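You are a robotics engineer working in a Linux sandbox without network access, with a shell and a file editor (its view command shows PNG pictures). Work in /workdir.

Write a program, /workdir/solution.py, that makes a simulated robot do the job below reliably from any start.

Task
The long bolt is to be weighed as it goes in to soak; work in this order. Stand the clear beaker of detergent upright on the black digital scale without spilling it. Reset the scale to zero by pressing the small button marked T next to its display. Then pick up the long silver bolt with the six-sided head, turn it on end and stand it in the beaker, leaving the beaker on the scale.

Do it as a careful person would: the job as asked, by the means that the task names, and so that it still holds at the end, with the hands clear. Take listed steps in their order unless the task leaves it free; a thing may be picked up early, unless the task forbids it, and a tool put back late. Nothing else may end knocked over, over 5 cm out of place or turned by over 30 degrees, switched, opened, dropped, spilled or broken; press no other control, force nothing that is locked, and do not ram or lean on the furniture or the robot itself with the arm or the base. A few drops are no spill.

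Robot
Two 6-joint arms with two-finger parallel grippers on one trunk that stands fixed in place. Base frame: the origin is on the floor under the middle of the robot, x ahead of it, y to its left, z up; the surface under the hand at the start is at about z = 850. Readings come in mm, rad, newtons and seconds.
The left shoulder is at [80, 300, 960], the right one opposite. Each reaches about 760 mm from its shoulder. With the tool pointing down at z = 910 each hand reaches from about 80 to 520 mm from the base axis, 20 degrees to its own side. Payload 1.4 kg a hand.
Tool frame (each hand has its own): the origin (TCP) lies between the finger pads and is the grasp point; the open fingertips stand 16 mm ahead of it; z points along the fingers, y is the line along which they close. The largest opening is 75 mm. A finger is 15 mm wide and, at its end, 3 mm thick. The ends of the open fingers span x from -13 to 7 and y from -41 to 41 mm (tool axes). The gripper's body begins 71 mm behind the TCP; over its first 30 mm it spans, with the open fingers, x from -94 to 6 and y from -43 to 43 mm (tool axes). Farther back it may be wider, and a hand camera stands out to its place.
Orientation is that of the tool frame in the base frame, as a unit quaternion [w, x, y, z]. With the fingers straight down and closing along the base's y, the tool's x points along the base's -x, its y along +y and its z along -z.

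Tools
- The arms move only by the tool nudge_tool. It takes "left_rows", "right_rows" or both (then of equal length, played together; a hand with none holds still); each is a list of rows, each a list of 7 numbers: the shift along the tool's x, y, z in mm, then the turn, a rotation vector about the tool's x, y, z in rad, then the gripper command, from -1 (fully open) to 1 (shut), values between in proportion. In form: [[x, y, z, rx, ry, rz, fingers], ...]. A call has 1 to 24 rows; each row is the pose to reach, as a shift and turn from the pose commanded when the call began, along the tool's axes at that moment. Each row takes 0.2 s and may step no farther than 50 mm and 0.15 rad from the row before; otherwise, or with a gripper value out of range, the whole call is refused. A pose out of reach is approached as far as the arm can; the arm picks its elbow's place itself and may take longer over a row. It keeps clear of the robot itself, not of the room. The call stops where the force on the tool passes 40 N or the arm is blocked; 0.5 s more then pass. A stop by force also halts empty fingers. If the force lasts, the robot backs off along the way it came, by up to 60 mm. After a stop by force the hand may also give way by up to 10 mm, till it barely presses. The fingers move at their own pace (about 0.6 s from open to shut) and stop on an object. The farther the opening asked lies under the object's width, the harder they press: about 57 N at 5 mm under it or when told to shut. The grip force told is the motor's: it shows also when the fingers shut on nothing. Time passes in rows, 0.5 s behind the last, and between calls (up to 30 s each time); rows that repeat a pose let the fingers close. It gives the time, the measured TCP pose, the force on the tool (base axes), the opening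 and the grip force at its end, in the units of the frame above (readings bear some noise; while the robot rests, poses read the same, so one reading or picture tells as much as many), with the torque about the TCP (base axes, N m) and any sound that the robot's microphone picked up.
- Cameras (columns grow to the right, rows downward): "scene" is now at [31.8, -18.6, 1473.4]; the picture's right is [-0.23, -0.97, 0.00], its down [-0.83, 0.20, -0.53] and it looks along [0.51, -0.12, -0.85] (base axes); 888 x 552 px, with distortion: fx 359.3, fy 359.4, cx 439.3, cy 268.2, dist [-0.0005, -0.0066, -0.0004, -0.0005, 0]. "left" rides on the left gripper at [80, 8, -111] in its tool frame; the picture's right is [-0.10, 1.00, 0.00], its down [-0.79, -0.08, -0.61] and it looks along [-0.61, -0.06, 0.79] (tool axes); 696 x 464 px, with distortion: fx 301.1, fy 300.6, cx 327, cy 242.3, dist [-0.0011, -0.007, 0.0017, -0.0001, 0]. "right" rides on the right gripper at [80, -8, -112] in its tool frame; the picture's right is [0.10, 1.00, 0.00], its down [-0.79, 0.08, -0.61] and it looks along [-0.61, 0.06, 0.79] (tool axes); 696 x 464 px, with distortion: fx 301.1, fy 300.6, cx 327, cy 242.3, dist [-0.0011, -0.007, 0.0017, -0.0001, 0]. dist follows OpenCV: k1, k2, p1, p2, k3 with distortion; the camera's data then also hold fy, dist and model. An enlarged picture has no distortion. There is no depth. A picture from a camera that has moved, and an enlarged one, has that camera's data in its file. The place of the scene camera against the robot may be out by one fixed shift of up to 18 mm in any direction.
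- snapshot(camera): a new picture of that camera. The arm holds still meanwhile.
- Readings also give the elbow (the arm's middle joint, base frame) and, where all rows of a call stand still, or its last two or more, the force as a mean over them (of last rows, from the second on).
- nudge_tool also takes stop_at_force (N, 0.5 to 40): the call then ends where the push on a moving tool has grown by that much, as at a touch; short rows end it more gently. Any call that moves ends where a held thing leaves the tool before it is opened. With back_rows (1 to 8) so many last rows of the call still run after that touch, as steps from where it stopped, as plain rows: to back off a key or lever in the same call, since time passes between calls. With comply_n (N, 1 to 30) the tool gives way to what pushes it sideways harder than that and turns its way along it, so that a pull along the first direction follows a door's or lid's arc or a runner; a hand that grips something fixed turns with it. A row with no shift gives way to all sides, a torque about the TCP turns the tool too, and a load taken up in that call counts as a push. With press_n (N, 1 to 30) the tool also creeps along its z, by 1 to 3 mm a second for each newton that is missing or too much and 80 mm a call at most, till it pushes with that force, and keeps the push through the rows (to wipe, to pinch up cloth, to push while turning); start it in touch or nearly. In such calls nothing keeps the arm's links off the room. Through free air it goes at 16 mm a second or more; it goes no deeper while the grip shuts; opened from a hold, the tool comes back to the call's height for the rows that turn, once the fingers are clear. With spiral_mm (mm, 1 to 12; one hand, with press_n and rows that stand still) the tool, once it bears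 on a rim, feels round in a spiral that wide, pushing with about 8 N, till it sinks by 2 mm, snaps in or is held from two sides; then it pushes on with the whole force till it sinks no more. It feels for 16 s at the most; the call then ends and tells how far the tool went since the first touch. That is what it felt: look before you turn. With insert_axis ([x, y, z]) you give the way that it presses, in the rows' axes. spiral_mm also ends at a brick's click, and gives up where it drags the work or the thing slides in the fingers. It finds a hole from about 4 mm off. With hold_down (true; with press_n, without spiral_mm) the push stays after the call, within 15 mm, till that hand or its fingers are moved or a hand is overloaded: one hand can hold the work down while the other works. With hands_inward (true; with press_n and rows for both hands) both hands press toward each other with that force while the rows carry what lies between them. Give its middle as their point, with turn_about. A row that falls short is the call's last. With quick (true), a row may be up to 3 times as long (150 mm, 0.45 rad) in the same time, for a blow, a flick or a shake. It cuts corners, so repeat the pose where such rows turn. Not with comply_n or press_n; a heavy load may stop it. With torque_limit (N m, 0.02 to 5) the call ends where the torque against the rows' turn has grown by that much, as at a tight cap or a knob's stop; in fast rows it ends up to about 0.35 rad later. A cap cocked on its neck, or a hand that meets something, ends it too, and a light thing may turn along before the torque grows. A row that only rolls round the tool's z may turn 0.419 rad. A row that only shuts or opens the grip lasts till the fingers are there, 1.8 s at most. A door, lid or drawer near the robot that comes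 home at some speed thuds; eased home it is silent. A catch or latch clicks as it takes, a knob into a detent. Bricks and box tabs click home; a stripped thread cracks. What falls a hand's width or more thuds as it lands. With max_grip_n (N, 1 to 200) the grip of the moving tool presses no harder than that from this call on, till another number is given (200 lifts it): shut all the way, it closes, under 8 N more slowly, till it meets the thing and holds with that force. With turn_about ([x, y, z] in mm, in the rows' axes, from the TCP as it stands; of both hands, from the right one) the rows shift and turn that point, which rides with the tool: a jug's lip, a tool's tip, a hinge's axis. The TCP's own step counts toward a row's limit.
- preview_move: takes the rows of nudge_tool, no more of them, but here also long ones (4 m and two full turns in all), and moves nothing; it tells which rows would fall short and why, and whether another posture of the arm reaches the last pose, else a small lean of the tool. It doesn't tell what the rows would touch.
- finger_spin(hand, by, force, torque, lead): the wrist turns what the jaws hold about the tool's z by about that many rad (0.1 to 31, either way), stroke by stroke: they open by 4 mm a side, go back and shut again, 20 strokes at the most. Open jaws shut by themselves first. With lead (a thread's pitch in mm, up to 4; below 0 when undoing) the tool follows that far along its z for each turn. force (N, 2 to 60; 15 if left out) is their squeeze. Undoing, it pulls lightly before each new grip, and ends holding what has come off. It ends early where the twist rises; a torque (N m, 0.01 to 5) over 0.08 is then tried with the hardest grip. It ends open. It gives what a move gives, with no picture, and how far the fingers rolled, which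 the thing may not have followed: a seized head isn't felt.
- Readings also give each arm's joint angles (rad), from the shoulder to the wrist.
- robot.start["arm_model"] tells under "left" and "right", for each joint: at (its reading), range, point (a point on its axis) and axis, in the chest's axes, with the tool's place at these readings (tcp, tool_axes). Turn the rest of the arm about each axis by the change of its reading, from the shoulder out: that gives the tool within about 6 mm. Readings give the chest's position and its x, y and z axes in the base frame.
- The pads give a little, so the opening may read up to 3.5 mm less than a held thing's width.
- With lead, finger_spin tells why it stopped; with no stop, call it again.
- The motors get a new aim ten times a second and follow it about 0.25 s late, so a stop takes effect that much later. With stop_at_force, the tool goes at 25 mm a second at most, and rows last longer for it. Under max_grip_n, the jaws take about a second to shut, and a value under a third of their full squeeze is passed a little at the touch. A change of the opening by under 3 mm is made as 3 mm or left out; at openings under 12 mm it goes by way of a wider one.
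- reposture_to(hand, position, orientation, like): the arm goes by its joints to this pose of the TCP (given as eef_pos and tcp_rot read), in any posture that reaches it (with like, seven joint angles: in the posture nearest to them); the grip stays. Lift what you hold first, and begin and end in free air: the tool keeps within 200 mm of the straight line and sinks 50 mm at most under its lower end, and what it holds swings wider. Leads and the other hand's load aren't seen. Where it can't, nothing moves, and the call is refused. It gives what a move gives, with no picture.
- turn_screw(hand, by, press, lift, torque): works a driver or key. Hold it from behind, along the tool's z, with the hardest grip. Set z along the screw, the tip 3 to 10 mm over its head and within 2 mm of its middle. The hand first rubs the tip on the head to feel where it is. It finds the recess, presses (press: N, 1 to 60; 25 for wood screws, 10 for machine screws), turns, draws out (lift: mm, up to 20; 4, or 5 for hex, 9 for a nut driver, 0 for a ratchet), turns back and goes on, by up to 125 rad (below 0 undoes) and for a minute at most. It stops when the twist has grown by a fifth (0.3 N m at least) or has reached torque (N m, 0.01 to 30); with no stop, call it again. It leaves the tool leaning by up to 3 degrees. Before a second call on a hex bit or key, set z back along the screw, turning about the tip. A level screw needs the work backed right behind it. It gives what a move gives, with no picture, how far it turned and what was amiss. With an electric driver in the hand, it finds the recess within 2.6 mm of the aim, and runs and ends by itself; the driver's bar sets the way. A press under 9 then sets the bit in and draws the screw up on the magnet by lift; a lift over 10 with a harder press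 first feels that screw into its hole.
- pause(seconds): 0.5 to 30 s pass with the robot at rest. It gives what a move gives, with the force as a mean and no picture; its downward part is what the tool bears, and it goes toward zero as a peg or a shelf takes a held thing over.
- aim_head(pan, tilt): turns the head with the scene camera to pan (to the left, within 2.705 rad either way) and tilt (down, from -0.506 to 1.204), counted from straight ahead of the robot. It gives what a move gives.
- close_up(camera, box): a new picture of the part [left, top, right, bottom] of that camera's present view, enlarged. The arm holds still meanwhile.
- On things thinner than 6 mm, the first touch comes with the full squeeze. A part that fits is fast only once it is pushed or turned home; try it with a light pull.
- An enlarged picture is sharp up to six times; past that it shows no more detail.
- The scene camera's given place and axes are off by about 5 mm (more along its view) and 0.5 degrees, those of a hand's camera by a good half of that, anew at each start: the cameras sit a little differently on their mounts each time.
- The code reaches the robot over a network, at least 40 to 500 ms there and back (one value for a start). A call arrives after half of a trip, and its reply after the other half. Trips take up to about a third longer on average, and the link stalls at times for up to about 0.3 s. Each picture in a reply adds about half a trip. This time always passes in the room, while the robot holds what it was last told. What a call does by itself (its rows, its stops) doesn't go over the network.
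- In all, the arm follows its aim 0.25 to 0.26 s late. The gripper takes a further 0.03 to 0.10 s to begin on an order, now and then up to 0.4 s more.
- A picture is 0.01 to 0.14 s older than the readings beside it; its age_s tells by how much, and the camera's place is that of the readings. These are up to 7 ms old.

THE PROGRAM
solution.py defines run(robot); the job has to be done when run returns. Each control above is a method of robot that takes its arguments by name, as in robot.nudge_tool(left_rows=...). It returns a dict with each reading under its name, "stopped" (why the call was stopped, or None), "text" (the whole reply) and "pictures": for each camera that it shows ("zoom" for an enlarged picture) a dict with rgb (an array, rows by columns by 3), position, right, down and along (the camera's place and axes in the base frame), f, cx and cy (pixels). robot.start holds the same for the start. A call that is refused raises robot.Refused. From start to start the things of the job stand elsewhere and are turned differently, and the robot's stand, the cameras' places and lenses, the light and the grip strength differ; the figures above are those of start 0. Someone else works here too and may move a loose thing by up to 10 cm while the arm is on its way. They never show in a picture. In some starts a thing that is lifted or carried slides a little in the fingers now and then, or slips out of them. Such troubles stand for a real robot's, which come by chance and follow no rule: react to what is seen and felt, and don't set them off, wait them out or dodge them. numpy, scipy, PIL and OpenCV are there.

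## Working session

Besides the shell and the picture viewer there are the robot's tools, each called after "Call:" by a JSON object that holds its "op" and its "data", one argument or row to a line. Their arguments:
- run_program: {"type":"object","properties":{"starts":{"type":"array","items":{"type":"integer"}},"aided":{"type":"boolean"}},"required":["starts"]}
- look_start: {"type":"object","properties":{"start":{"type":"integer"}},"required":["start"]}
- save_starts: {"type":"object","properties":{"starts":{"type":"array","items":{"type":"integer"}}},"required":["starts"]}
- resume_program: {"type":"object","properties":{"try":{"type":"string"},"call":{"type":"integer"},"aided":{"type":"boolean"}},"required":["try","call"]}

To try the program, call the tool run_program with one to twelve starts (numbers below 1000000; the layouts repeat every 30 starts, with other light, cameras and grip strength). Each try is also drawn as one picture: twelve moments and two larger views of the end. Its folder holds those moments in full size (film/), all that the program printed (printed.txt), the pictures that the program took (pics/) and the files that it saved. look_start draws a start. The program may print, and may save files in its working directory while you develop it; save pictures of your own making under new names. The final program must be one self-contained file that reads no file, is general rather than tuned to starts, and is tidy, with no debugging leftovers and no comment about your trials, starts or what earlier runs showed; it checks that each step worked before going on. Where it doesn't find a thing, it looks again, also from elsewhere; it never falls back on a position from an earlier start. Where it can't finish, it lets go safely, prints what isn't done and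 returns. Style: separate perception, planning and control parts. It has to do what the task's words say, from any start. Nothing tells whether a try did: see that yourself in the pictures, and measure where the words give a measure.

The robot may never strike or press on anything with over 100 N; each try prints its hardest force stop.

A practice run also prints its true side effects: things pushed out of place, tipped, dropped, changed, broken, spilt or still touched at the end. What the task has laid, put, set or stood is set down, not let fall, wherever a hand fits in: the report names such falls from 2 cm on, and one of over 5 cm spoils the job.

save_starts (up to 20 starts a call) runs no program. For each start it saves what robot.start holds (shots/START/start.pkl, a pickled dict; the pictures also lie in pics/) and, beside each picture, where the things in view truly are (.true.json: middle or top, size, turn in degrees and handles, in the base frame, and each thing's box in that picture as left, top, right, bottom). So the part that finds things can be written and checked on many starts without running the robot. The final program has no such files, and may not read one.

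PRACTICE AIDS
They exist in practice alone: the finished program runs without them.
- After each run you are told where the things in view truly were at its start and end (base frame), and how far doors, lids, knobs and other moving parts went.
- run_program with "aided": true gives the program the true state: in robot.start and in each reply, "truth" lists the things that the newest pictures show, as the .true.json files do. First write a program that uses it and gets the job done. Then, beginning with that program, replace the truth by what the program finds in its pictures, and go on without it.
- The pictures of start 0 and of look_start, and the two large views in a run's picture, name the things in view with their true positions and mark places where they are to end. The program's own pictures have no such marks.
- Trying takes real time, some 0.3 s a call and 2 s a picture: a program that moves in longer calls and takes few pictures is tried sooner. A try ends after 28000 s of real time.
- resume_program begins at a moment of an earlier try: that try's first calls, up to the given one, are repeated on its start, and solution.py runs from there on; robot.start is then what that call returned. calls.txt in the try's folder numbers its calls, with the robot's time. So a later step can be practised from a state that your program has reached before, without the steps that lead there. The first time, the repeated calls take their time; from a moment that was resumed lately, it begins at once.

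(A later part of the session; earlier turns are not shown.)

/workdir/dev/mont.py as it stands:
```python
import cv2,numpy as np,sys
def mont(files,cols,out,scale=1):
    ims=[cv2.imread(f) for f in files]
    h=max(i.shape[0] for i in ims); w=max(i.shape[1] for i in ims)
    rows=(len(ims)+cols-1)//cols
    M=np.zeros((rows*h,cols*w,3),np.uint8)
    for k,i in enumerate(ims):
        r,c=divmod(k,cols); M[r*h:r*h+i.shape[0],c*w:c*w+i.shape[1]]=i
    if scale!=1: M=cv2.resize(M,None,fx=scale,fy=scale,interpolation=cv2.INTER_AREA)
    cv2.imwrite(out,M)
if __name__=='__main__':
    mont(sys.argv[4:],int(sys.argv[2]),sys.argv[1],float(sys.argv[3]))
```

View /workdir/view/m1.png

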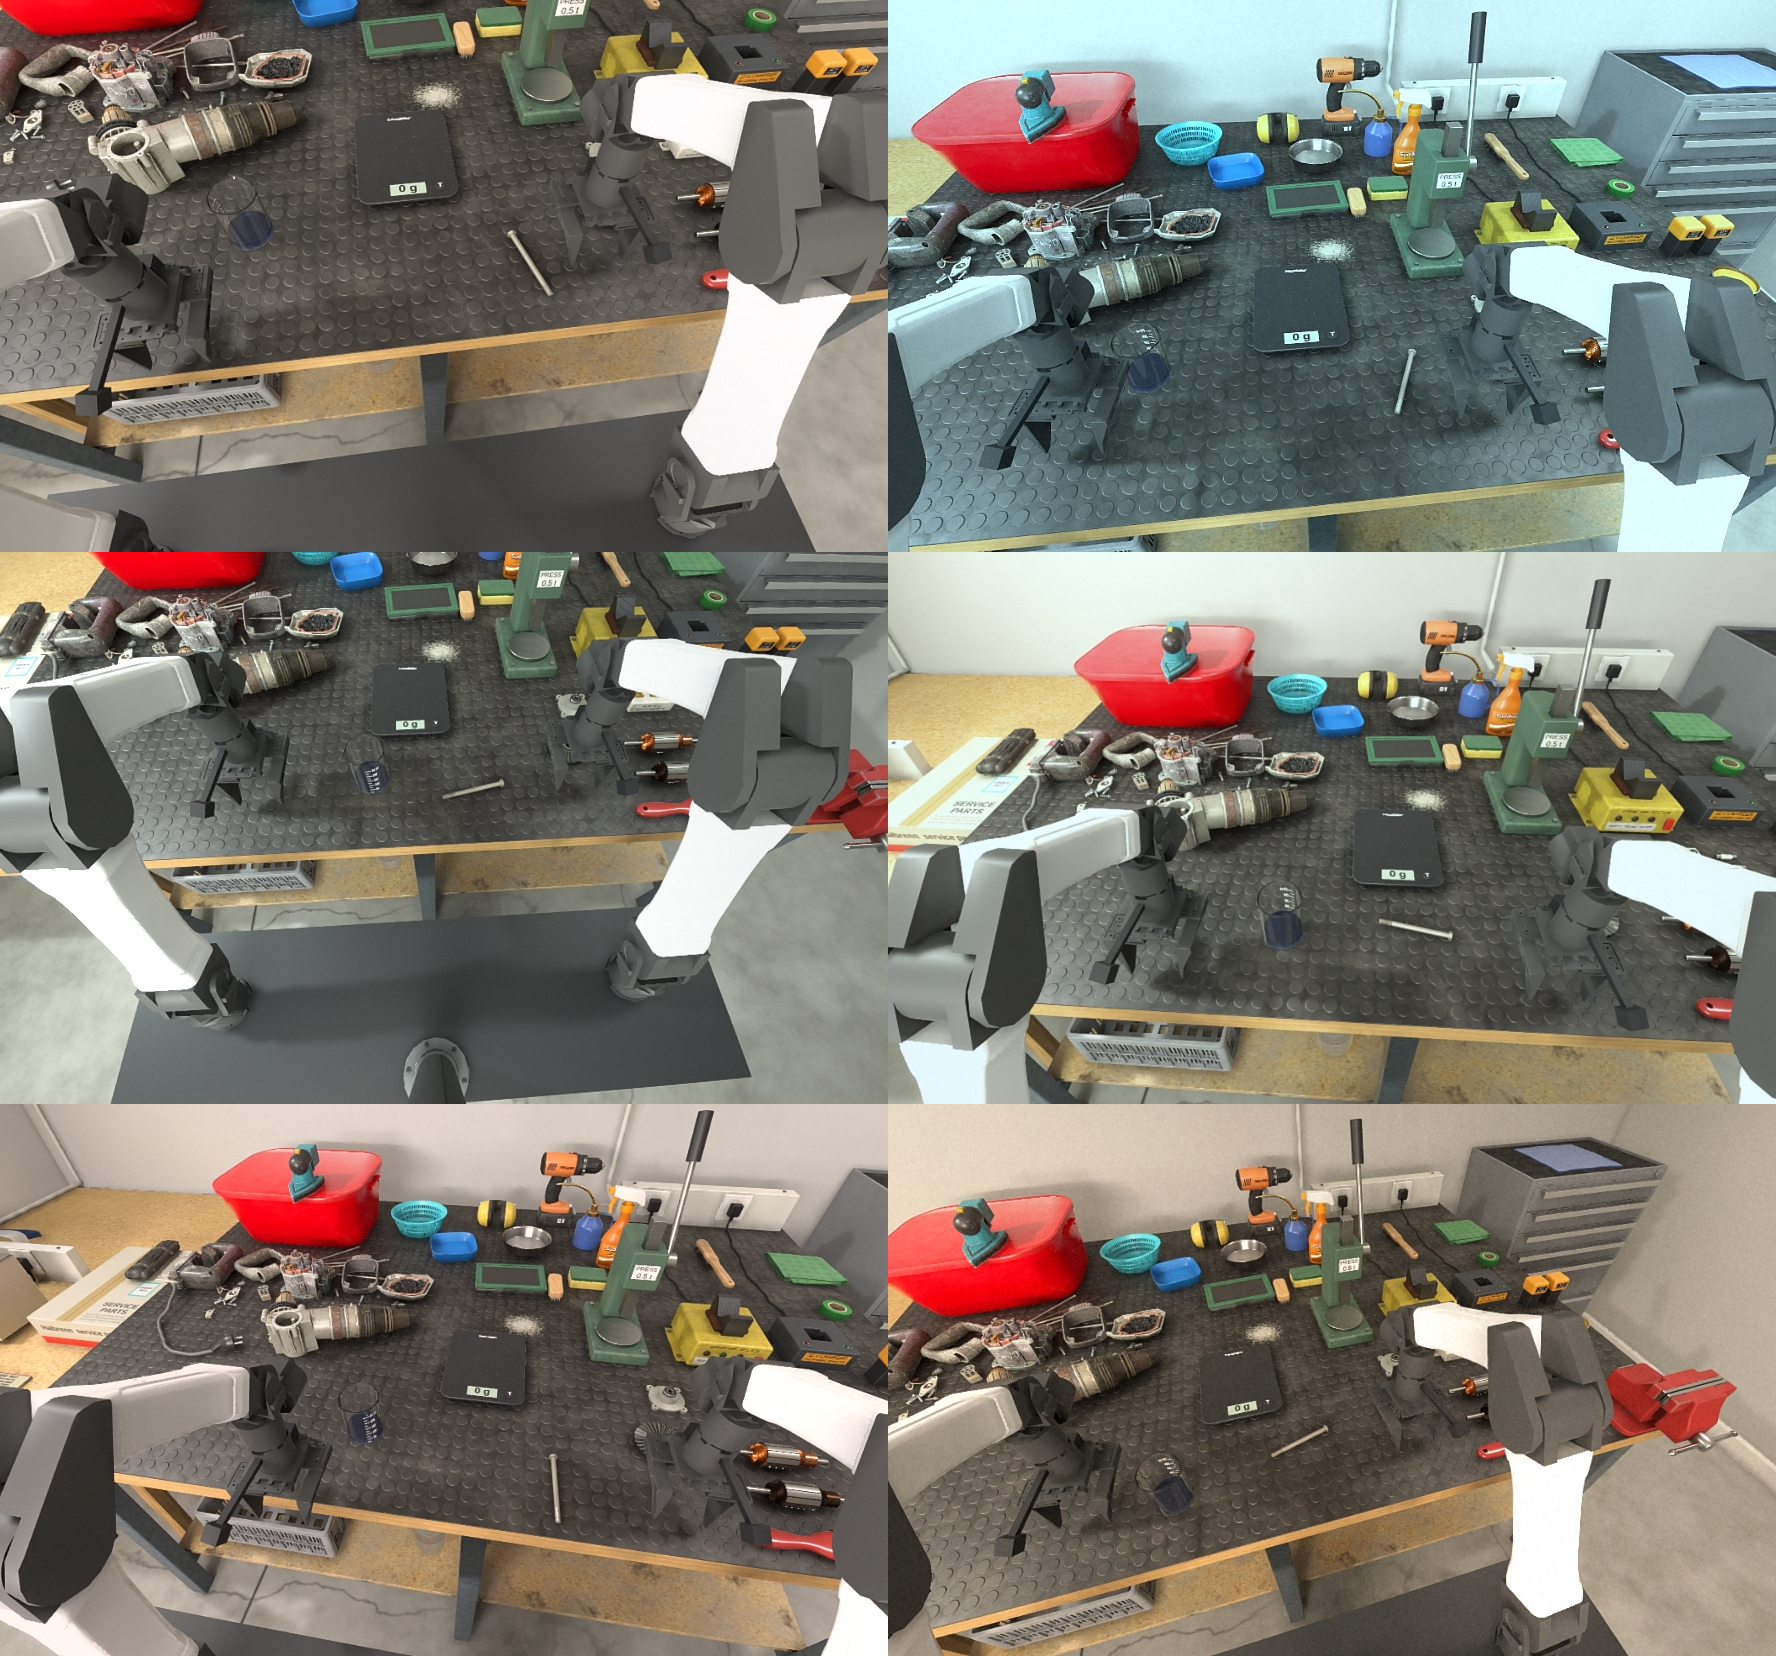

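```bash
cd /workdir; cat > solution.py <<'E'
import numpy as np, pickle
def proj(p,X):
    d=np.array(X)-p['position']; z=d@p['along']
    return np.array([p['cx']+p['f']*(d@p['right'])/z,p['cy']+p['f']*(d@p['down'])/z])
def run(robot):
    print([m for m in dir(robot) if not m.startswith('_')])
    T={t['name']:t for t in robot.start['truth']} if isinstance(robot.start['truth'],list) else robot.start['truth']
    print(type(robot.start['truth']))
    r=robot.aim_head(pan=0.0,tilt=0.9)
    print(r['text']); print(r.keys(), r['pictures'].keys())
    r=robot.snapshot(camera='scene')
    print(r['text']); p=r['pictures']['scene']
    for n,h in (('cup of bath detergent',48),('small digital scale',70),('long hex bolt',48)):
        u=proj(p,T[n]['centre'])
        q=robot.close_up(camera='scene',box=[int(u[0]-h*1.5),int(u[1]-h),int(u[0]+h*1.5),int(u[1]+h)])
        print(q['text']); print({k:(v if k!='rgb' else v.shape) for k,v in q['pictures']['zoom'].items()})
    r=robot.nudge_tool(left_rows=[[0,0,-40*i,0,0,0,-1] for i in range(1,4)])
    print(r['text']); print(r['pictures'].keys())
    r=robot.preview_move(left_rows=[[-500,0,0,0,0,0,-1]])
    print(r['text'], r.keys())
    r=robot.pause(seconds=0.5)
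    print(r['text'])
E
cat > dev/kin.py <<'E'
import numpy as np,pickle
from scipy.spatial.transform import Rotation as Rot
from scipy.optimize import least_squares
st=pickle.load(open('/workdir/shots/0/start.pkl','rb'))
def fk(m,q):
    R=np.eye(3);t=np.zeros(3)
    for a,p,d in zip(m['axis'],m['point'],np.array(q)-m['at']):
        a=np.array(a);n=np.linalg.norm(a)
        if n==0: continue
        Ri=Rot.from_rotvec(a/n*d).as_matrix(); p=np.array(p)
        t=t+R@(p-Ri@p); R=R@Ri
    return R@m['tcp']+t+[0,0,960], R@np.array(m['tool_axes']).T
def ori(yaw,pitch,roll=0):
    return (Rot.from_euler('z',yaw)*Rot.from_euler('y',np.pi-pitch)*Rot.from_euler('z',roll)).as_matrix()
def ik(m,P,R):
    rg=np.array(m['range']); idx=[0,1,3,4,5,6]
    def f(x):
        q=np.zeros(7);q[idx]=x;p,r=fk(m,q)
        return np.r_[p-P,200*Rot.from_matrix(r.T@R).as_rotvec()]
    s=least_squares(f,np.array(m['at'])[idx],bounds=(rg[idx,0],rg[idx,1]))
    return s.x,np.linalg.norm(s.fun)
if __name__=='__main__':
    m=st['arm_model']['left']
    print(fk(m,m['at']),ori(0,0))
    for z in (860,875,920,940,985,1040,1090):
      for th in (0,20,30,45,60,65,70,75,80,90,100):
        ok=[r for r in range(200,800,10) if ik(m,np.array([60+r,300,z]),ori(0,np.radians(th)))[1]<0.5]
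        print(z,th,(ok[0],ok[-1]) if ok else None,end=' | ')
      print()
E
time python3 dev/kin.py
```

```text
(array([398.3, 302.6, 885.6]), array([[-1.    ,  0.0015,  0.006 ],
       [ 0.0015,  1.    ,  0.0051],
       [-0.006 ,  0.0052, -1.    ]])) [[-1.0000000e+00  0.0000000e+00  1.2246468e-16]
 [ 0.0000000e+00  1.0000000e+00  0.0000000e+00]
 [-1.2246468e-16  0.0000000e+00 -1.0000000e+00]]
860 0 (200, 470) | 860 20 (200, 550) | 860 30 (200, 600) | 860 45 (200, 660) | 860 60 (270, 710) | 860 65 (300, 730) | 860 70 (320, 740) | 860 75 (330, 750) | 860 80 (400, 760) | 860 90 (520, 770) | 860 100 (610, 770) | 
875 0 (200, 460) | 875 20 (200, 550) | 875 30 (200, 590) | 875 45 (200, 660) | 875 60 (250, 710) | 875 65 (290, 730) | 875 70 (310, 740) | 875 75 (330, 750) | 875 80 (360, 760) | 875 90 (500, 770) | 875 100 (600, 770) | 
920 0 (200, 440) | 920 20 (200, 530) | 920 30 (200, 580) | 920 45 (200, 650) | 920 60 (200, 700) | 920 65 (200, 720) | 920 70 (210, 740) | 920 75 (300, 750) | 920 80 (330, 760) | 920 90 (420, 770) | 920 100 (560, 770) | 
940 0 (200, 420) | 940 20 (200, 520) | 940 30 (200, 570) | 940 45 (200, 640) | 940 60 (200, 700) | 940 65 (200, 720) | 940 70 (210, 730) | 940 75 (220, 750) | 940 80 (310, 760) | 940 90 (350, 770) | 940 100 (540, 780) | 
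985 0 (200, 370) | 985 20 (200, 500) | 985 30 (200, 550) | 985 45 (200, 620) | 985 60 (200, 680) | 985 65 (200, 700) | 985 70 (200, 720) | 985 75 (200, 740) | 985 80 (220, 750) | 985 90 (310, 770) | 985 100 (450, 780) | 
1040 0 None | 1040 20 (200, 460) | 1040 30 (200, 510) | 1040 45 (200, 590) | 1040 60 (200, 660) | 1040 65 (200, 680) | 1040 70 (200, 700) | 1040 75 (200, 720) | 1040 80 (200, 730) | 1040 90 (230, 760) | 1040 100 (290, 770) | 
1090 0 None | 1090 20 (200, 390) | 1090 30 (200, 470) | 1090 45 (200, 550) | 1090 60 (200, 630) | 1090 65 (200, 650) | 1090 70 (200, 680) | 1090 75 (200, 700) | 1090 80 (200, 710) | 1090 90 (200, 740) | 1090 100 (230, 760) | 
real	1m20.255s
user	1m16.350s
sys	0m0.200s
```

Call:
{"op": "run_program", "data": {
  "starts": [0],
  "aided": true
}}

```text
start 0: the program ran to its end; ended at 6 s after 8 calls; force stops 0; side effects: none; picture: runs/003_start0/film.png
truly, at the start (base frame, mm): cup of bath detergent middle [480.0, 173.0, 897.0], turned -59.0 degrees; small digital scale pan top [728.0, 20.0, 868.0], turned -90.0 degrees; small digital scale tare button middle [624.0, -35.0, 869.0], slid to -0.0 (shut 0.0, open 2.0); long hex bolt middle [451.0, -87.0, 856.0], turned -124.0 degrees; face gear middle [555.0, -310.0, 857.0], turned -90.0 degrees; scorched armature middle [470.0, -500.0, 871.0], turned -90.0 degrees; grease brush middle [395.0, -520.0, 858.0], turned -90.0 degrees; new armature middle [545.0, -500.0, 871.0], turned -90.0 degrees; ball bearing started in its seat middle [675.0, -350.0, 872.0], slid to 0.0 (shut 0.0, open 6.0); motor end shield middle [675.0, -350.0, 860.0], turned -90.0 degrees; hammer gear case middle [770.0, 356.0, 894.0], turned -67.0 degrees; fuse test key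 middle [671.0, -556.0, 880.0], slid to -0.0 (shut 0.0, open 2.0); small digital scale middle [710.0, 20.0, 859.0], turned -90.0 degrees; hammer plug middle [687.0, 616.0, 866.0], turned -60.0 degrees; cartridge fuse middle [660.0, -639.0, 855.0], turned -90.0 degrees; hammer armature middle [796.0, 509.0, 893.0], turned to -0.0 degrees (shut 0.0, open 360.0)
truly, at the end (base frame, mm): cup of bath detergent middle [480.0, 173.0, 897.0], turned -59.0 degrees; small digital scale pan top [728.0, 20.0, 868.0], turned -90.0 degrees; small digital scale tare button middle [624.0, -35.0, 869.0], slid to -0.0 (shut 0.0, open 2.0); long hex bolt middle [451.0, -87.0, 856.0], turned -124.0 degrees; face gear middle [555.0, -310.0, 857.0], turned -90.0 degrees; scorched armature middle [470.0, -500.0, 871.0], turned -90.0 degrees; grease brush middle [395.0, -520.0, 858.0], turned -90.0 degrees; new armature middle [545.0, -500.0, 871.0], turned -90.0 degrees; ball bearing started in its seat middle [675.0, -350.0, 872.0], slid to 0.0 (shut 0.0, open 6.0); motor end shield middle [675.0, -350.0, 860.0], turned -90.0 degrees; fuse test key middle [671.0, -556.0, 880.0], slid to -0.0 (shut 0.0, open 2.0); hammer gear case middle [770.0, 356.0, 894.0], turned -67.0 degrees; cartridge fuse middle [660.0, -639.0, 855.0], turned -90.0 degrees; small digital scale middle [710.0, 20.0, 859.0], turned -90.0 degrees; hammer plug middle [687.0, 616.0, 866.0], turned -60.0 degrees
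truly, parts that move: small digital scale tare button slides from 0 (shut) to 2 (open) mm: -0 at the start, -0 to -0 on the way, -0 at the end; ball bearing started in its seat slides from 0 (shut) to 6 (open) mm: 0 at the start, 0 to 0 on the way, 0 at the end; fuse test key slides from 0 (shut) to 2 (open) mm: -0 at the start, -0 to -0 on the way, -0 at the end; hammer armature turns from 0 (shut) to 360 (open) degrees: -0 at the start, -0 to -0 on the way, -0 at the end
s': 0.122, 'rgb': (549, 888, 3)}
3.92 times; it has an f, cx and cy of its own
{'position': array([  42.8,   -0. , 1483.1]), 'right': array([-8.e-04, -1.e+00,  0.e+00]), 'down': array([-7.839e-01,  6.000e-04, -6.208e-01]), 'along': array([ 6.208e-01, -5.000e-04, -7.839e-01]), 'f': 1409.8, 'cx': 476.3, 'cy': 487.1, 'age_s': 0.134, 'rgb': (549, 888, 3)}
5.72 times; it has an f, cx and cy of its own
{'position': array([  42.8,   -0. , 1483.1]), 'right': array([-8.e-04, -1.e+00,  0.e+00]), 'down': array([-7.839e-01,  6.000e-04, -6.208e-01]), 'along': array([ 6.208e-01, -5.000e-04, -7.839e-01]), 'f': 2055.6, 'cx': 205.1, 'cy': 86.6, 'age_s': 0.124, 'rgb': (549, 888, 3)}
time: 4.2
left_eef_pos: [398.4, 302.4, 1002.3]
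left_tcp_rot: [0.002, 0.001, 1.0, 0.003]
left_force: [-5.6, 0.9, -3.2]
left_moment: [0.0, -0.12, -0.05]
left_width: 75.2
left_grip_force: 0.1
left_joint angles: [-0.003, 0.443, 0.0, 1.192, 1.503, 1.576, -0.005]
left_elbow: [193.0, 299.9, 1199.0]
right_eef_pos: [397.8, -297.0, 884.5]
right_tcp_rot: [0.002, -0.004, 1.0, 0.003]
right_force: [0.0, 0.4, -0.5]
right_moment: [-0.01, 0.01, 0.01]
right_width: 75.2
right_grip_force: 0.1
right_joint angles: [0.005, 0.466, 0.0, 1.628, 1.042, 1.564, -0.003]
right_elbow: [198.8, -299.0, 1196.0]
left joints allow a turn about the tool's z of: [2.094, -2.094]
chest position: [-0.0, -0.1, 960.0]
chest axes: [[1.0, 0.0, 0.0], [0.0, 1.0, 0.0], [0.0, 0.0, 1.0]]
head pan, tilt: [0.0, 0.901]
dict_keys([])
left hand would fall short: row 1 (row 1: joint 4 at its end (1 is at the shoulder); short by 485.0 mm and 0.0 rad; no clear posture reaches the last pose from here) dict_keys(['stopped', 'text', 'left hand would fall short', 'truth', 'pictures'])
time: 5.7
left_eef_pos: [398.5, 302.5, 1002.5]
left_tcp_rot: [0.003, 0.001, 1.0, 0.003]
left_force: [-3.5, 0.3, -2.3]
left_mean force: [-3.58, 0.13, -2.26]
left_moment: [0.01, -0.06, 0.0]
left_width: 75.2
left_grip_force: 0.0
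left_joint angles: [-0.003, 0.442, 0.0, 1.192, 1.503, 1.576, -0.005]
left_elbow: [193.0, 299.9, 1199.0]
right_eef_pos: [397.8, -297.1, 884.5]
right_tcp_rot: [0.002, -0.004, 1.0, 0.003]
right_force: [0.4, 0.3, -1.3]
right_mean force: [-0.4, 0.14, -0.4]
right_moment: [0.03, 0.01, -0.01]
right_width: 75.2
right_grip_force: 0.1
right_joint angles: [0.005, 0.466, 0.0, 1.628, 1.042, 1.564, -0.003]
right_elbow: [198.8, -299.0, 1196.0]
chest position: [-0.0, -0.1, 960.0]
chest axes: [[1.0, 0.0, 0.0], [0.0, 1.0, 0.0], [0.0, 0.0, 1.0]]
head pan, tilt: [0.0, 0.901]
```

```bash
cd /workdir; ls runs/003_start0 runs/003_start0/pics; head -c 2500 runs/003_start0/printed.txt; cat runs/003_start0/calls.txt; python3 dev/mont.py view/a.png 2 1 runs/003_start0/pics/*zoom*.png runs/003_start0/pics/*scene.png
```

```text
runs/003_start0:
calls.txt
film
film.png
pics
printed.txt
solution.py

runs/003_start0/pics:
000_left.json
000_left.png
000_right.json
000_right.png
000_scene.json
000_scene.png
002_scene.json
002_scene.png
003_zoom.json
003_zoom.png
004_zoom.json
004_zoom.png
005_zoom.json
005_zoom.png
['Refused', 'start']
<class 'list'>
time: 1.3
left_eef_pos: [398.2, 302.8, 885.7]
left_tcp_rot: [0.003, 0.001, 1.0, 0.003]
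left_force: [0.3, 0.5, 0.0]
left_moment: [0.01, 0.0, -0.01]
left_width: 75.2
left_grip_force: 0.0
left_joint angles: [-0.005, 0.464, 0.0, 1.627, 1.044, 1.576, -0.005]
left_elbow: [198.2, 301.2, 1196.1]
right_eef_pos: [397.8, -297.0, 884.5]
right_tcp_rot: [0.002, -0.004, 1.0, 0.003]
right_force: [0.9, 1.3, 0.7]
right_moment: [0.0, 0.0, -0.03]
right_width: 75.2
right_grip_force: 0.0
right_joint angles: [0.005, 0.466, 0.0, 1.628, 1.042, 1.564, -0.003]
right_elbow: [198.8, -299.0, 1196.0]
chest position: [-0.0, -0.1, 960.0]
chest axes: [[1.0, 0.0, 0.0], [0.0, 1.0, 0.0], [0.0, 0.0, 1.0]]
head pan, tilt: [0.0, 0.901]
dict_keys(['stopped', 'text', 'time', 'left_eef_pos', 'left_tcp_rot', 'left_force', 'left_moment', 'left_width', 'left_grip_force', 'left_joint angles', 'left_elbow', 'right_eef_pos', 'right_tcp_rot', 'right_force', 'right_moment', 'right_width', 'right_grip_force', 'right_joint angles', 'right_elbow', 'chest position', 'chest axes', 'head pan, tilt', 'truth', 'pictures']) dict_keys([])
taken
5.72 times; it has an f, cx and cy of its own
{'position': array([  42.8,   -0. , 1483.1]), 'right': array([-8.e-04, -1.e+00,  0.e+00]), 'down': array([-7.839e-01,  6.000e-04, -6.208e-01]), 'along': array([ 6.208e-01, -5.000e-04, -7.839e-01]), 'f': 2055.6, 'cx': 931.9, 'cy': 218.4, 'age_s': 0.122, 'rgb': (549, 888, 3)}
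3.92 times; it has an f, cx and cy of its own
{'position': array([  42.8,   -0. , 1483.1]), 'right': array([-8.e-04, -1.e+00,  0.e+00]), 'down': array([-7.839e-01,  6.000e-04, -6.208e-01]), 'along': array([ 6.208e-01, -5.000e-04, -7.839e-01]), 'f': 1409.8, 'cx': 476.3, 'cy': 487.1, 'age_s': 0.134, 'rgb': (549, 888, 3)}
5.72 times; it has an f, cx and cy of its own
{'position': array([  42.8,   -0. , 1483.1]), 'right': array([-8.e-04, -1.e+00,  0.e+00]), 'down': array([-7.839e-01,  6.000e-04, -6.208e-01]), 'along': array([ 6.208e-01, -5.000e-04, -7.839e-01]), 'f': 2055.6, 'cx': 205.1, 'cy': 86.6, 'age_s': 0.124, 'rgb': (549, 888, 3)}
time: 4.2
left_eef_pos: [398.4, 302.4, 1002.3]
left_tcp_rot: [0.002, 0.001, 1.0, 0.003]
left_force: [-5.6, 0.9, -3.2]
left_moment: [0.0, -0.12, -0.05]
left_width: 75.2
left_grip_force: 0.1
left_joint angles: [-0.003, 0.443, 0.0, 1.192, 1.503, 1.576, -0.005]
left_elbow: [193.0, 299.9, 1199.0]
right_eef_pos: [397.8, -297.0, 884.5]
right_tcp_rot: [0.002, -0.004, 1.0, 0.003]
right_force: [0.0, 0.4, -01 1.3 s aim_head
2 1.6 s snapshot
3 2.0 s close_up
4 2.4 s close_up
5 2.7 s close_up
6 4.2 s nudge_tool
7 4.5 s preview_move
8 5.7 s pause
```

View /workdir/view/a.png

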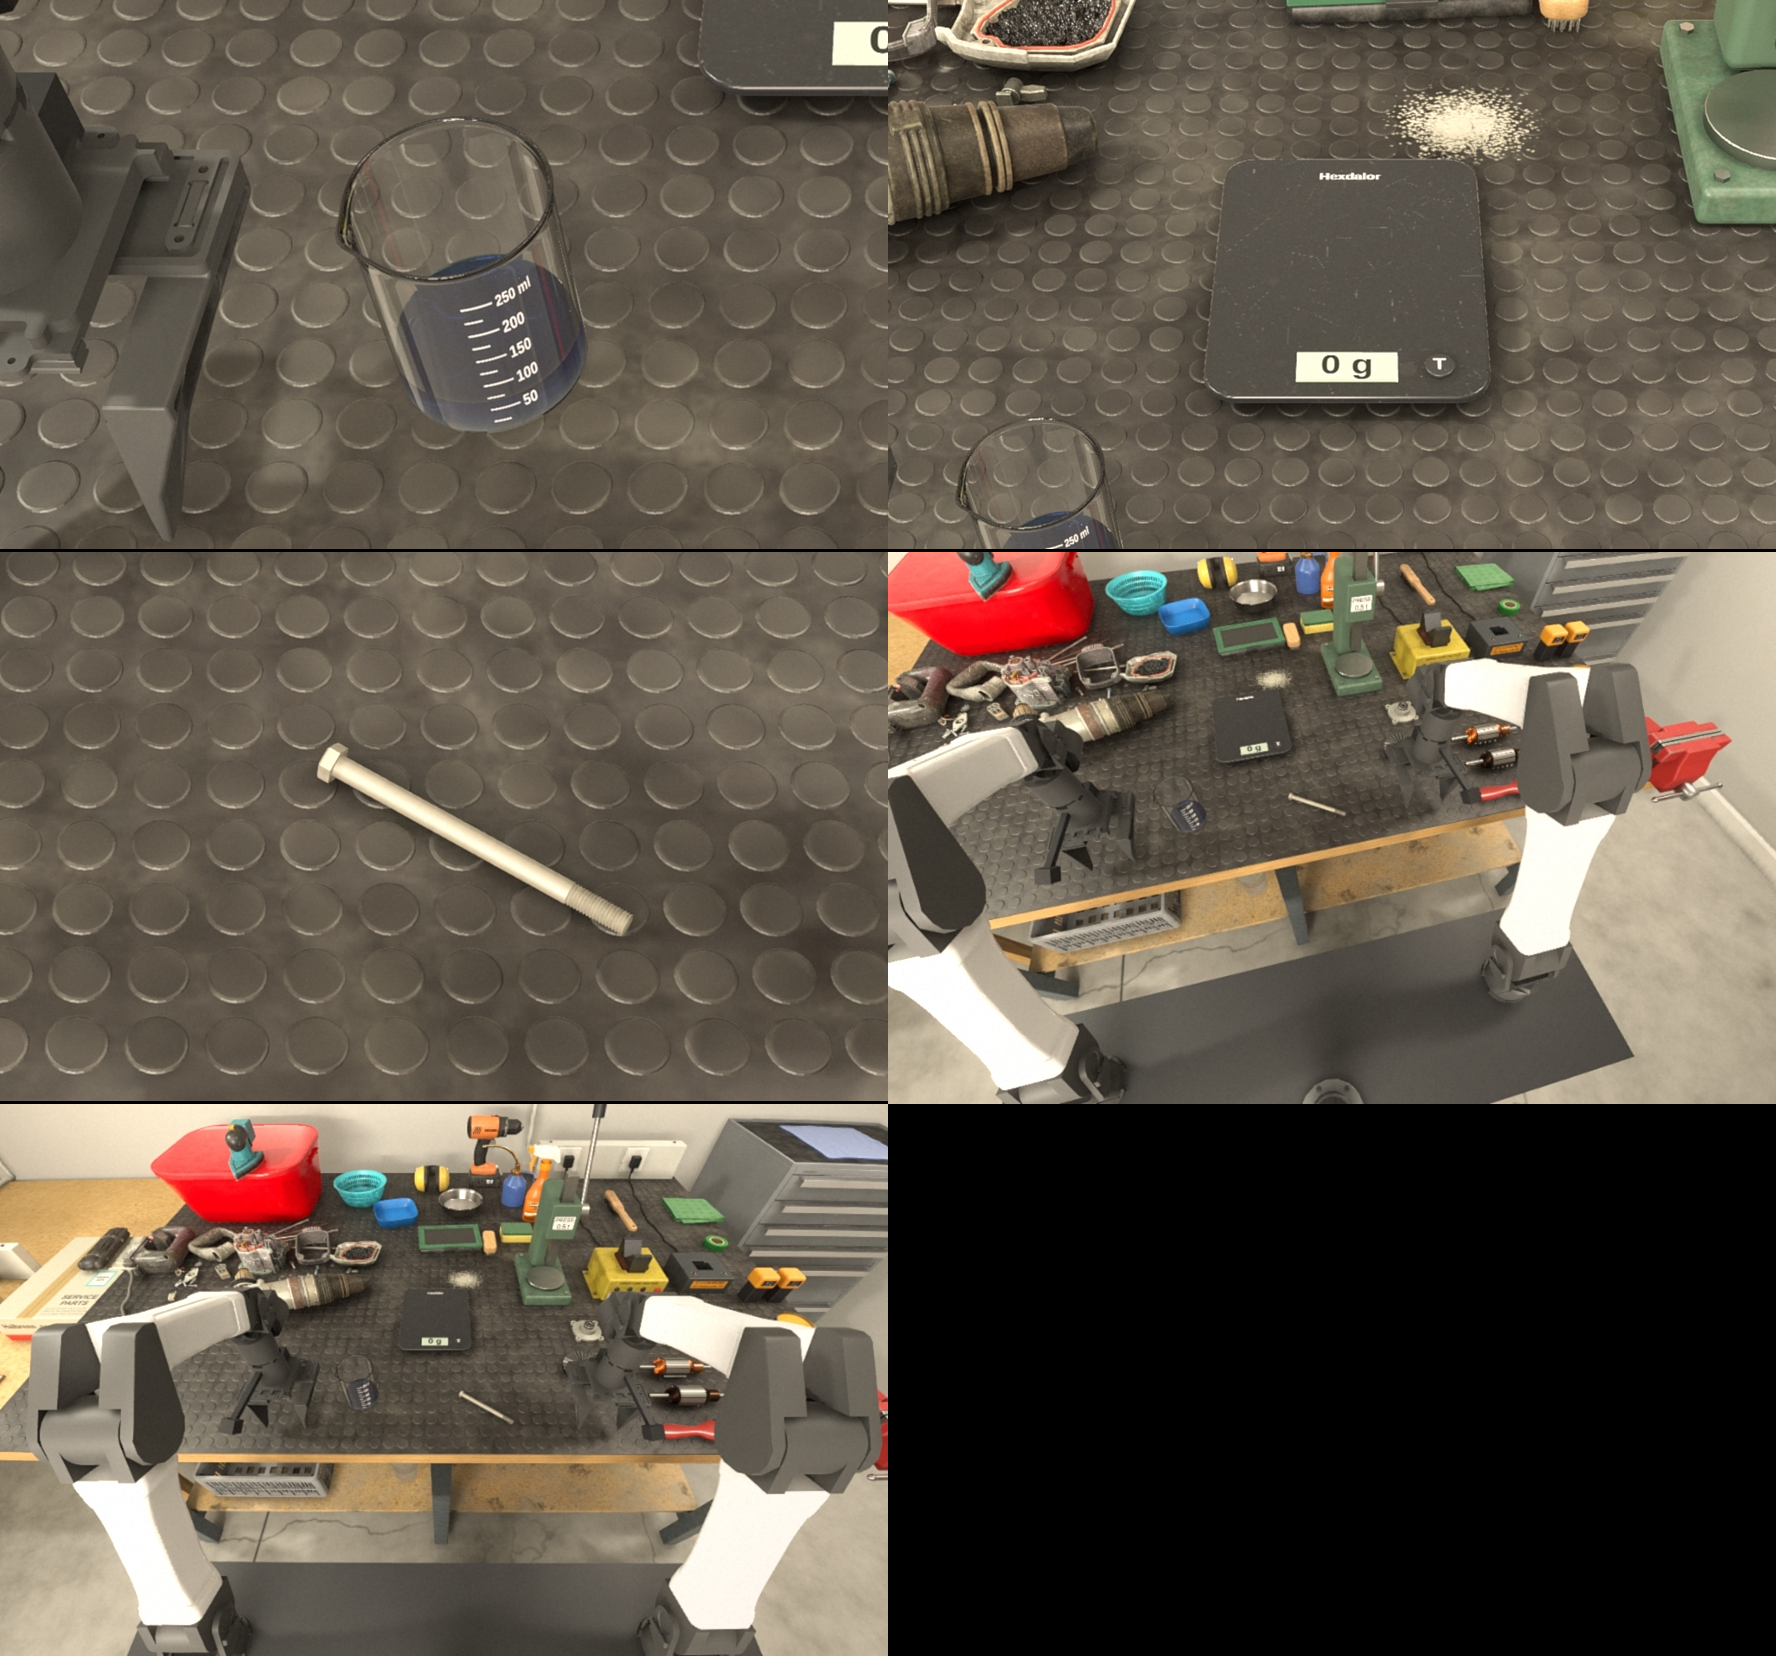

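```bash
cd /workdir; cat > dev/lat.py <<'E'
import numpy as np,cv2,json,pickle,sys
from scipy.spatial.transform import Rotation as Rot
from scipy.optimize import least_squares
def load(path):
    p=json.load(open(path[:-4]+'.json')); p={k:(np.array(v) if isinstance(v,list) else v) for k,v in p.items()}
    p['rgb']=cv2.imread(path)[:,:,::-1].copy(); return p
def KD(p):
    K=np.array([[p['f'],0,p['cx']],[0,p.get('fy',p['f']),p['cy']],[0,0,1.]]); return K,np.array(p.get('dist',np.zeros(5)),float)
def pose(p):
    R=np.array([p['right'],p['down'],p['along']]).T
    return Rot.from_matrix(R).as_matrix(),np.array(p['position'],float)
def proj(p,X,Rt=None):
    R,t=Rt or pose(p); K,D=KD(p); c=(np.reshape(X,(-1,3))-t)@R
    z=np.maximum(c[:,2],1e-3); x=c[:,0]/z;y=c[:,1]/z; r2=np.minimum(x*x+y*y,4); g=1+D[0]*r2+D[1]*r2*r2
    u=x*g+2*D[2]*x*y+D[3]*(r2+2*x*x); v=y*g+D[2]*(r2+2*y*y)+2*D[3]*x*y
    return np.c_[u*K[0,0]+K[0,2],v*K[1,1]+K[1,2]]
def rect(p,x0,x1,y0,y1,z=850,s=1.,Rt=None):
    xs=np.arange(x0,x1,s);ys=np.arange(y0,y1,s)
    X,Y=np.meshgrid(xs,ys,indexing='ij')
    uv=proj(p,np.c_[X.ravel(),Y.ravel(),np.full(X.size,z)],Rt).reshape(*X.shape,2).astype(np.float32)
    return cv2.remap(p['rgb'],uv[...,0],uv[...,1],cv2.INTER_LINEAR)
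def rings(im,rad):
    g=cv2.GaussianBlur(np.log(im.mean(2).astype(np.float32)+10),(0,0),0.8)
    gx=cv2.Sobel(g,cv2.CV_32F,1,0);gy=cv2.Sobel(g,cv2.CV_32F,0,1)
    m=np.hypot(gx,gy)+1e-6; w=np.minimum(m,np.percentile(m,85))/m**2
    a=(gx*gx-gy*gy)*w;b=2*gx*gy*w
    n=int(rad+5);y,x=np.mgrid[-n:n+1,-n:n+1];r=np.hypot(x,y);k=np.exp(-(r-rad)**2/(2*1.5**2));t=np.arctan2(y,x)
    return cv2.filter2D(a,-1,(k*np.cos(2*t)).astype(np.float32))+cv2.filter2D(b,-1,(k*np.sin(2*t)).astype(np.float32))
def peaks(s,rad,thr):
    d=cv2.dilate(s,np.ones((rad,rad)));i,j=np.nonzero((s==d)&(s>thr))
    ok=(i>0)&(j>0)&(i<s.shape[0]-1)&(j<s.shape[1]-1);i=i[ok];j=j[ok]
    di=0.5*(s[i-1,j]-s[i+1,j])/(s[i-1,j]-2*s[i,j]+s[i+1,j]-1e-9);dj=0.5*(s[i,j-1]-s[i,j+1])/(s[i,j-1]-2*s[i,j]+s[i,j+1]-1e-9)
    return np.c_[i+di,j+dj],s[i,j]
if __name__=='__main__':
    for f in ('003','004','005'):
        p=load(f'runs/003_start0/pics/{f}_zoom.png')
        im=rect(p,350,900,-250,350,s=0.5); s=rings(im,20)
        pk,v=peaks(s,31,0.5*s.max()); pk=pk*0.5+[350,-250]
        best=[]
        for ax in (0,1):
            P=np.arange(20,35,0.01); a=np.exp(2j*np.pi*pk[:,ax][None]/P[:,None]).mean(1); k=np.abs(a).argmax(); best.append((P[k],abs(a[k]),np.angle(a[k])/2/np.pi*P[k]))
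        print(len(pk),best)
    cv2.imwrite('view/a.png',im[:,:,::-1])
E
python3 dev/lat.py
```

```text
78 [(np.float64(26.700000000001047), np.float64(0.9475613692181802), np.float64(-4.302607422020626)), (np.float64(27.11000000000111), np.float64(0.9605843472590967), np.float64(-11.544311759004371))]
186 [(np.float64(26.65000000000104), np.float64(0.955526594446008), np.float64(-2.9683813710644245)), (np.float64(27.11000000000111), np.float64(0.944704948152042), np.float64(-12.577024010739786))]
103 [(np.float64(26.620000000001035), np.float64(0.9658868579138694), np.float64(-3.720584263813785)), (np.float64(27.200000000001125), np.float64(0.9609105983685364), np.float64(-11.60095900657093))]
```

```bash
cd /workdir; cat > dev/base.py <<'E'
import numpy as np, cv2, pickle
from scipy.spatial.transform import Rotation

def unit(v):
    return np.asarray(v, float) / np.linalg.norm(v)
def wrap(a):
    return (a + np.pi) % (2 * np.pi) - np.pi
def turn(v):
    return Rotation.from_rotvec(v).as_matrix()
def rotvec(m):
    return Rotation.from_matrix(m).as_rotvec()
def attitude(yaw, pitch, roll=0.0):
    return turn([0, 0, yaw]) @ turn([0, np.pi - pitch, 0]) @ turn([0, 0, roll])
UP = np.array([0., 0., 1.])

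class Kinematics:
    def __init__(self, model, chest):
        used = [0, 1, 3, 4, 5, 6]
        point = np.array(model['point'])[used] + chest
        axis = np.array(model['axis'])[used]
        rot = np.array(model['tool_axes']).T
        tcp = np.array(model['tcp']) + chest
        self.limits = np.array(model['range'])[used]
        self.foot = np.array([*point[0, :2], point[1, 2]])
        self.crank = np.linalg.norm(point[1] - self.foot)
        self.upper = np.linalg.norm(point[2] - point[1])
        self.fore = np.linalg.norm(point[3] - point[2])
        wrist = point[5] + axis[5] * ((point[4] - point[5]) @ axis[5])
        self.link = np.linalg.norm(wrist - point[3])
        self.wrist = rot.T @ (wrist - tcp)
        self.sign = np.ones(6); self.zero = np.zeros(6)
        angles, axes = self._solve(tcp, rot)
        self.sign = np.sign(np.sum(axes * axis, axis=1))
        self.zero = np.array(model['at'])[used] - self.sign * angles
    def _solve(self, pos, rot):
        wrist = pos + rot @ self.wrist - self.foot
        yaw = np.arctan2(wrist[1], wrist[0])
        out = np.array([np.cos(yaw), np.sin(yaw), 0]); side = np.cross(UP, out)
        along = rot[:, 2]
        link = unit(along - side * (along @ side))
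        hinge = np.cross(side, link)
        d = wrist - self.link * link - self.crank * out
        span = np.linalg.norm(d)
        if span >= self.upper + self.fore: return None, None
        bend = np.pi - np.arccos((self.upper**2 + self.fore**2 - span**2) / (2 * self.upper * self.fore))
        dip = -np.arctan2(d[2], d @ out) - np.arctan2(self.fore * np.sin(bend), self.upper + self.fore * np.cos(bend))
        flex = wrap(-np.arctan2(link[2], link @ out) - dip - bend)
        swing = np.arctan2(np.cross(link, along) @ hinge, link @ along)
        roll = np.arctan2(np.cross(hinge, rot[:, 0]) @ along, hinge @ rot[:, 0])
        return np.array([yaw, dip, bend, flex, swing, roll]), np.array([UP, side, side, side, hinge, along])
    def joints(self, pos, rot):
        a, _ = self._solve(pos, rot)
        return None if a is None else self.zero + self.sign * a
    def margin(self, pos, rot):
        q = self.joints(pos, rot)
        if q is None: return -1.
        return min((q - self.limits[:, 0]).min(), (self.limits[:, 1] - q).min())

class Arm:
    def __init__(self, robot, side):
        self.robot, self.side = robot, side
        self.kin = Kinematics(robot.start['arm_model'][side], np.array(robot.start['chest position']))
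        self.grip = -1.
        self.read(robot.start)
    def read(self, r):
        s = self.side
        self.reply = r
        self.pos = np.array(r[s + '_eef_pos'], float)
        w, x, y, z = r[s + '_tcp_rot']
        self.rot = Rotation.from_quat([x, y, z, w]).as_matrix()
        self.force = np.array(r[s + '_force']); self.width = r[s + '_width']
    def play(self, rows, **o):
        r = self.robot.nudge_tool(**{self.side + '_rows': [[float(v) for v in row] for row in rows]}, **o)
        self.read(r)
        print(self.side, 't', r['time'], self.pos, 'F', self.force, 'w', self.width, r[self.side+'_grip_force'], 'q', r[self.side+'_joint angles'], r['stopped'])
        return r['stopped']
    def move(self, pos, rot=None, step=40., grip=None, **o):
        rot = self.rot if rot is None else rot
        if grip is not None: self.grip = grip
        for _ in range(4):
            d = self.rot.T @ (np.array(pos) - self.pos); w = rotvec(self.rot.T @ rot)
            n = int(max(np.ceil(np.linalg.norm(d) / step), np.ceil(np.linalg.norm(w) / 0.13), 1))
            rows = [[*(d * k / n), *(w * k / n), self.grip] for k in range(1, min(n, 24) + 1)]
            s = self.play(rows, **o)
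            if s or n <= 24: return s
    def settle(self, pos, rot, tol=1.5, n=3, **o):
        for _ in range(n):
            s = self.move(pos, rot, **o)
            e=np.array(pos) - self.pos
            print('    err', e.round(1), np.degrees(rotvec(rot @ self.rot.T)).round(1))
            if s or np.linalg.norm(e) < tol: return s
E
cat > dev/t.py <<'E'
from base import *
import kin
st=kin.st
for side in ('left','right'):
    m=st['arm_model'][side];K=Kinematics(m,np.array([0,0,960.]))
    print(K.zero,K.sign,K.crank,K.upper,K.fore,K.link,K.wrist)
    for i in range(3):
        q=np.array(m['at'])+np.random.uniform(-.6,.6,7); q[2]=0
        print((K.joints(*kin.fk(m,q))-q[[0,1,3,4,5,6]]).round(4))
E
cd dev; python3 t.py
cat > x1.py <<'E'
def run(robot):
    T={t['name']:t for t in robot.start['truth']}
    L,R=Arm(robot,'left'),Arm(robot,'right')
    robot.aim_head(pan=0.0,tilt=0.9)
    d=np.radians
    for a in (L,R):
        a.move([*a.pos[:2],990])
    L.settle([300,400,1030],attitude(d(20),d(45)))
    R.settle([300,-400,1030],attitude(d(-20),d(45)))
    robot.snapshot(camera='scene')
    C=np.array(T['cup of bath detergent']['centre']); 
    yaw=np.arctan2(C[1]-300,C[0]-60); u=np.array([np.cos(yaw),np.sin(yaw),0])
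    B=np.array([C[0],C[1],850.])
    for back,h,th in ((110,150,30),(90,110,45),(80,90,60),(70,75,65),(30,75,65)):
        L.settle(B-back*u+UP*h,attitude(yaw,d(th)))
        robot.snapshot(camera='left')
    L.settle(B-90*u+UP*80,attitude(yaw,d(65)))
    L.settle(B-90*u+UP*180,attitude(yaw,d(65)))
    # side view of the left hand
    L.settle([400,80,1060],attitude(d(-60),d(70)))
    R.settle([330,-160,1060],attitude(d(60),d(50)))
    robot.snapshot(camera='right'); robot.snapshot(camera='left')
    robot.close_up(camera='scene',box=[280,200,560,380])
    L.settle([300,400,1030],attitude(d(20),d(45)))
    Bt=np.array(T['small digital scale tare button']['centre']); yaw=np.arctan2(Bt[1]+300,Bt[0]-60)
    for h in (80,30):
        R.settle(Bt+UP*h,attitude(yaw,d(40)),grip=1)
        robot.snapshot(camera='right')
    robot.snapshot(camera='scene')
    C=np.array(T['long hex bolt']['centre']);yaw=np.arctan2(C[1]+300,C[0]-60)
    for roll in (0,d(80),d(-80)):
        R.settle(C+UP*60,attitude(yaw,0,roll),grip=-1)
        robot.snapshot(camera='right')
E
cat base.py x1.py > ../solution.py
```

```text
[-6.77764293e-05  1.57076289e+00  2.40242714e-01 -2.40120171e-01
  1.57078594e+00  3.23335150e-05] [-1.  1.  1.  1. -1. -1.] 20.000249998437518 264.03562259664886 252.2514618391735 74.03741376347044 [-4.39892698e+01 -4.92309578e-02 -1.66311267e+02]
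[-0.      0.      0.0002 -0.0002  0.     -0.0001]
[ 0.     -0.     -0.0001  0.0001  0.      0.    ]
[-0.     -0.0001  0.      0.0001 -0.     -0.0001]
[ 6.49648848e-05  1.57064788e+00  2.40245745e-01 -2.40005850e-01
  1.57074322e+00 -4.54871057e-05] [1. 1. 1. 1. 1. 1.] 20.000249998437518 264.0368156147926 252.17553410273564 73.9266439146757 [-4.40130655e+01 -1.73505236e-02 -1.66339603e+02]
[ 0.     -0.     -0.0001  0.0001 -0.      0.    ]
[ 0.     -0.0001  0.      0.     -0.     -0.    ]
[-0.      0.      0.     -0.0001  0.     -0.    ]
```

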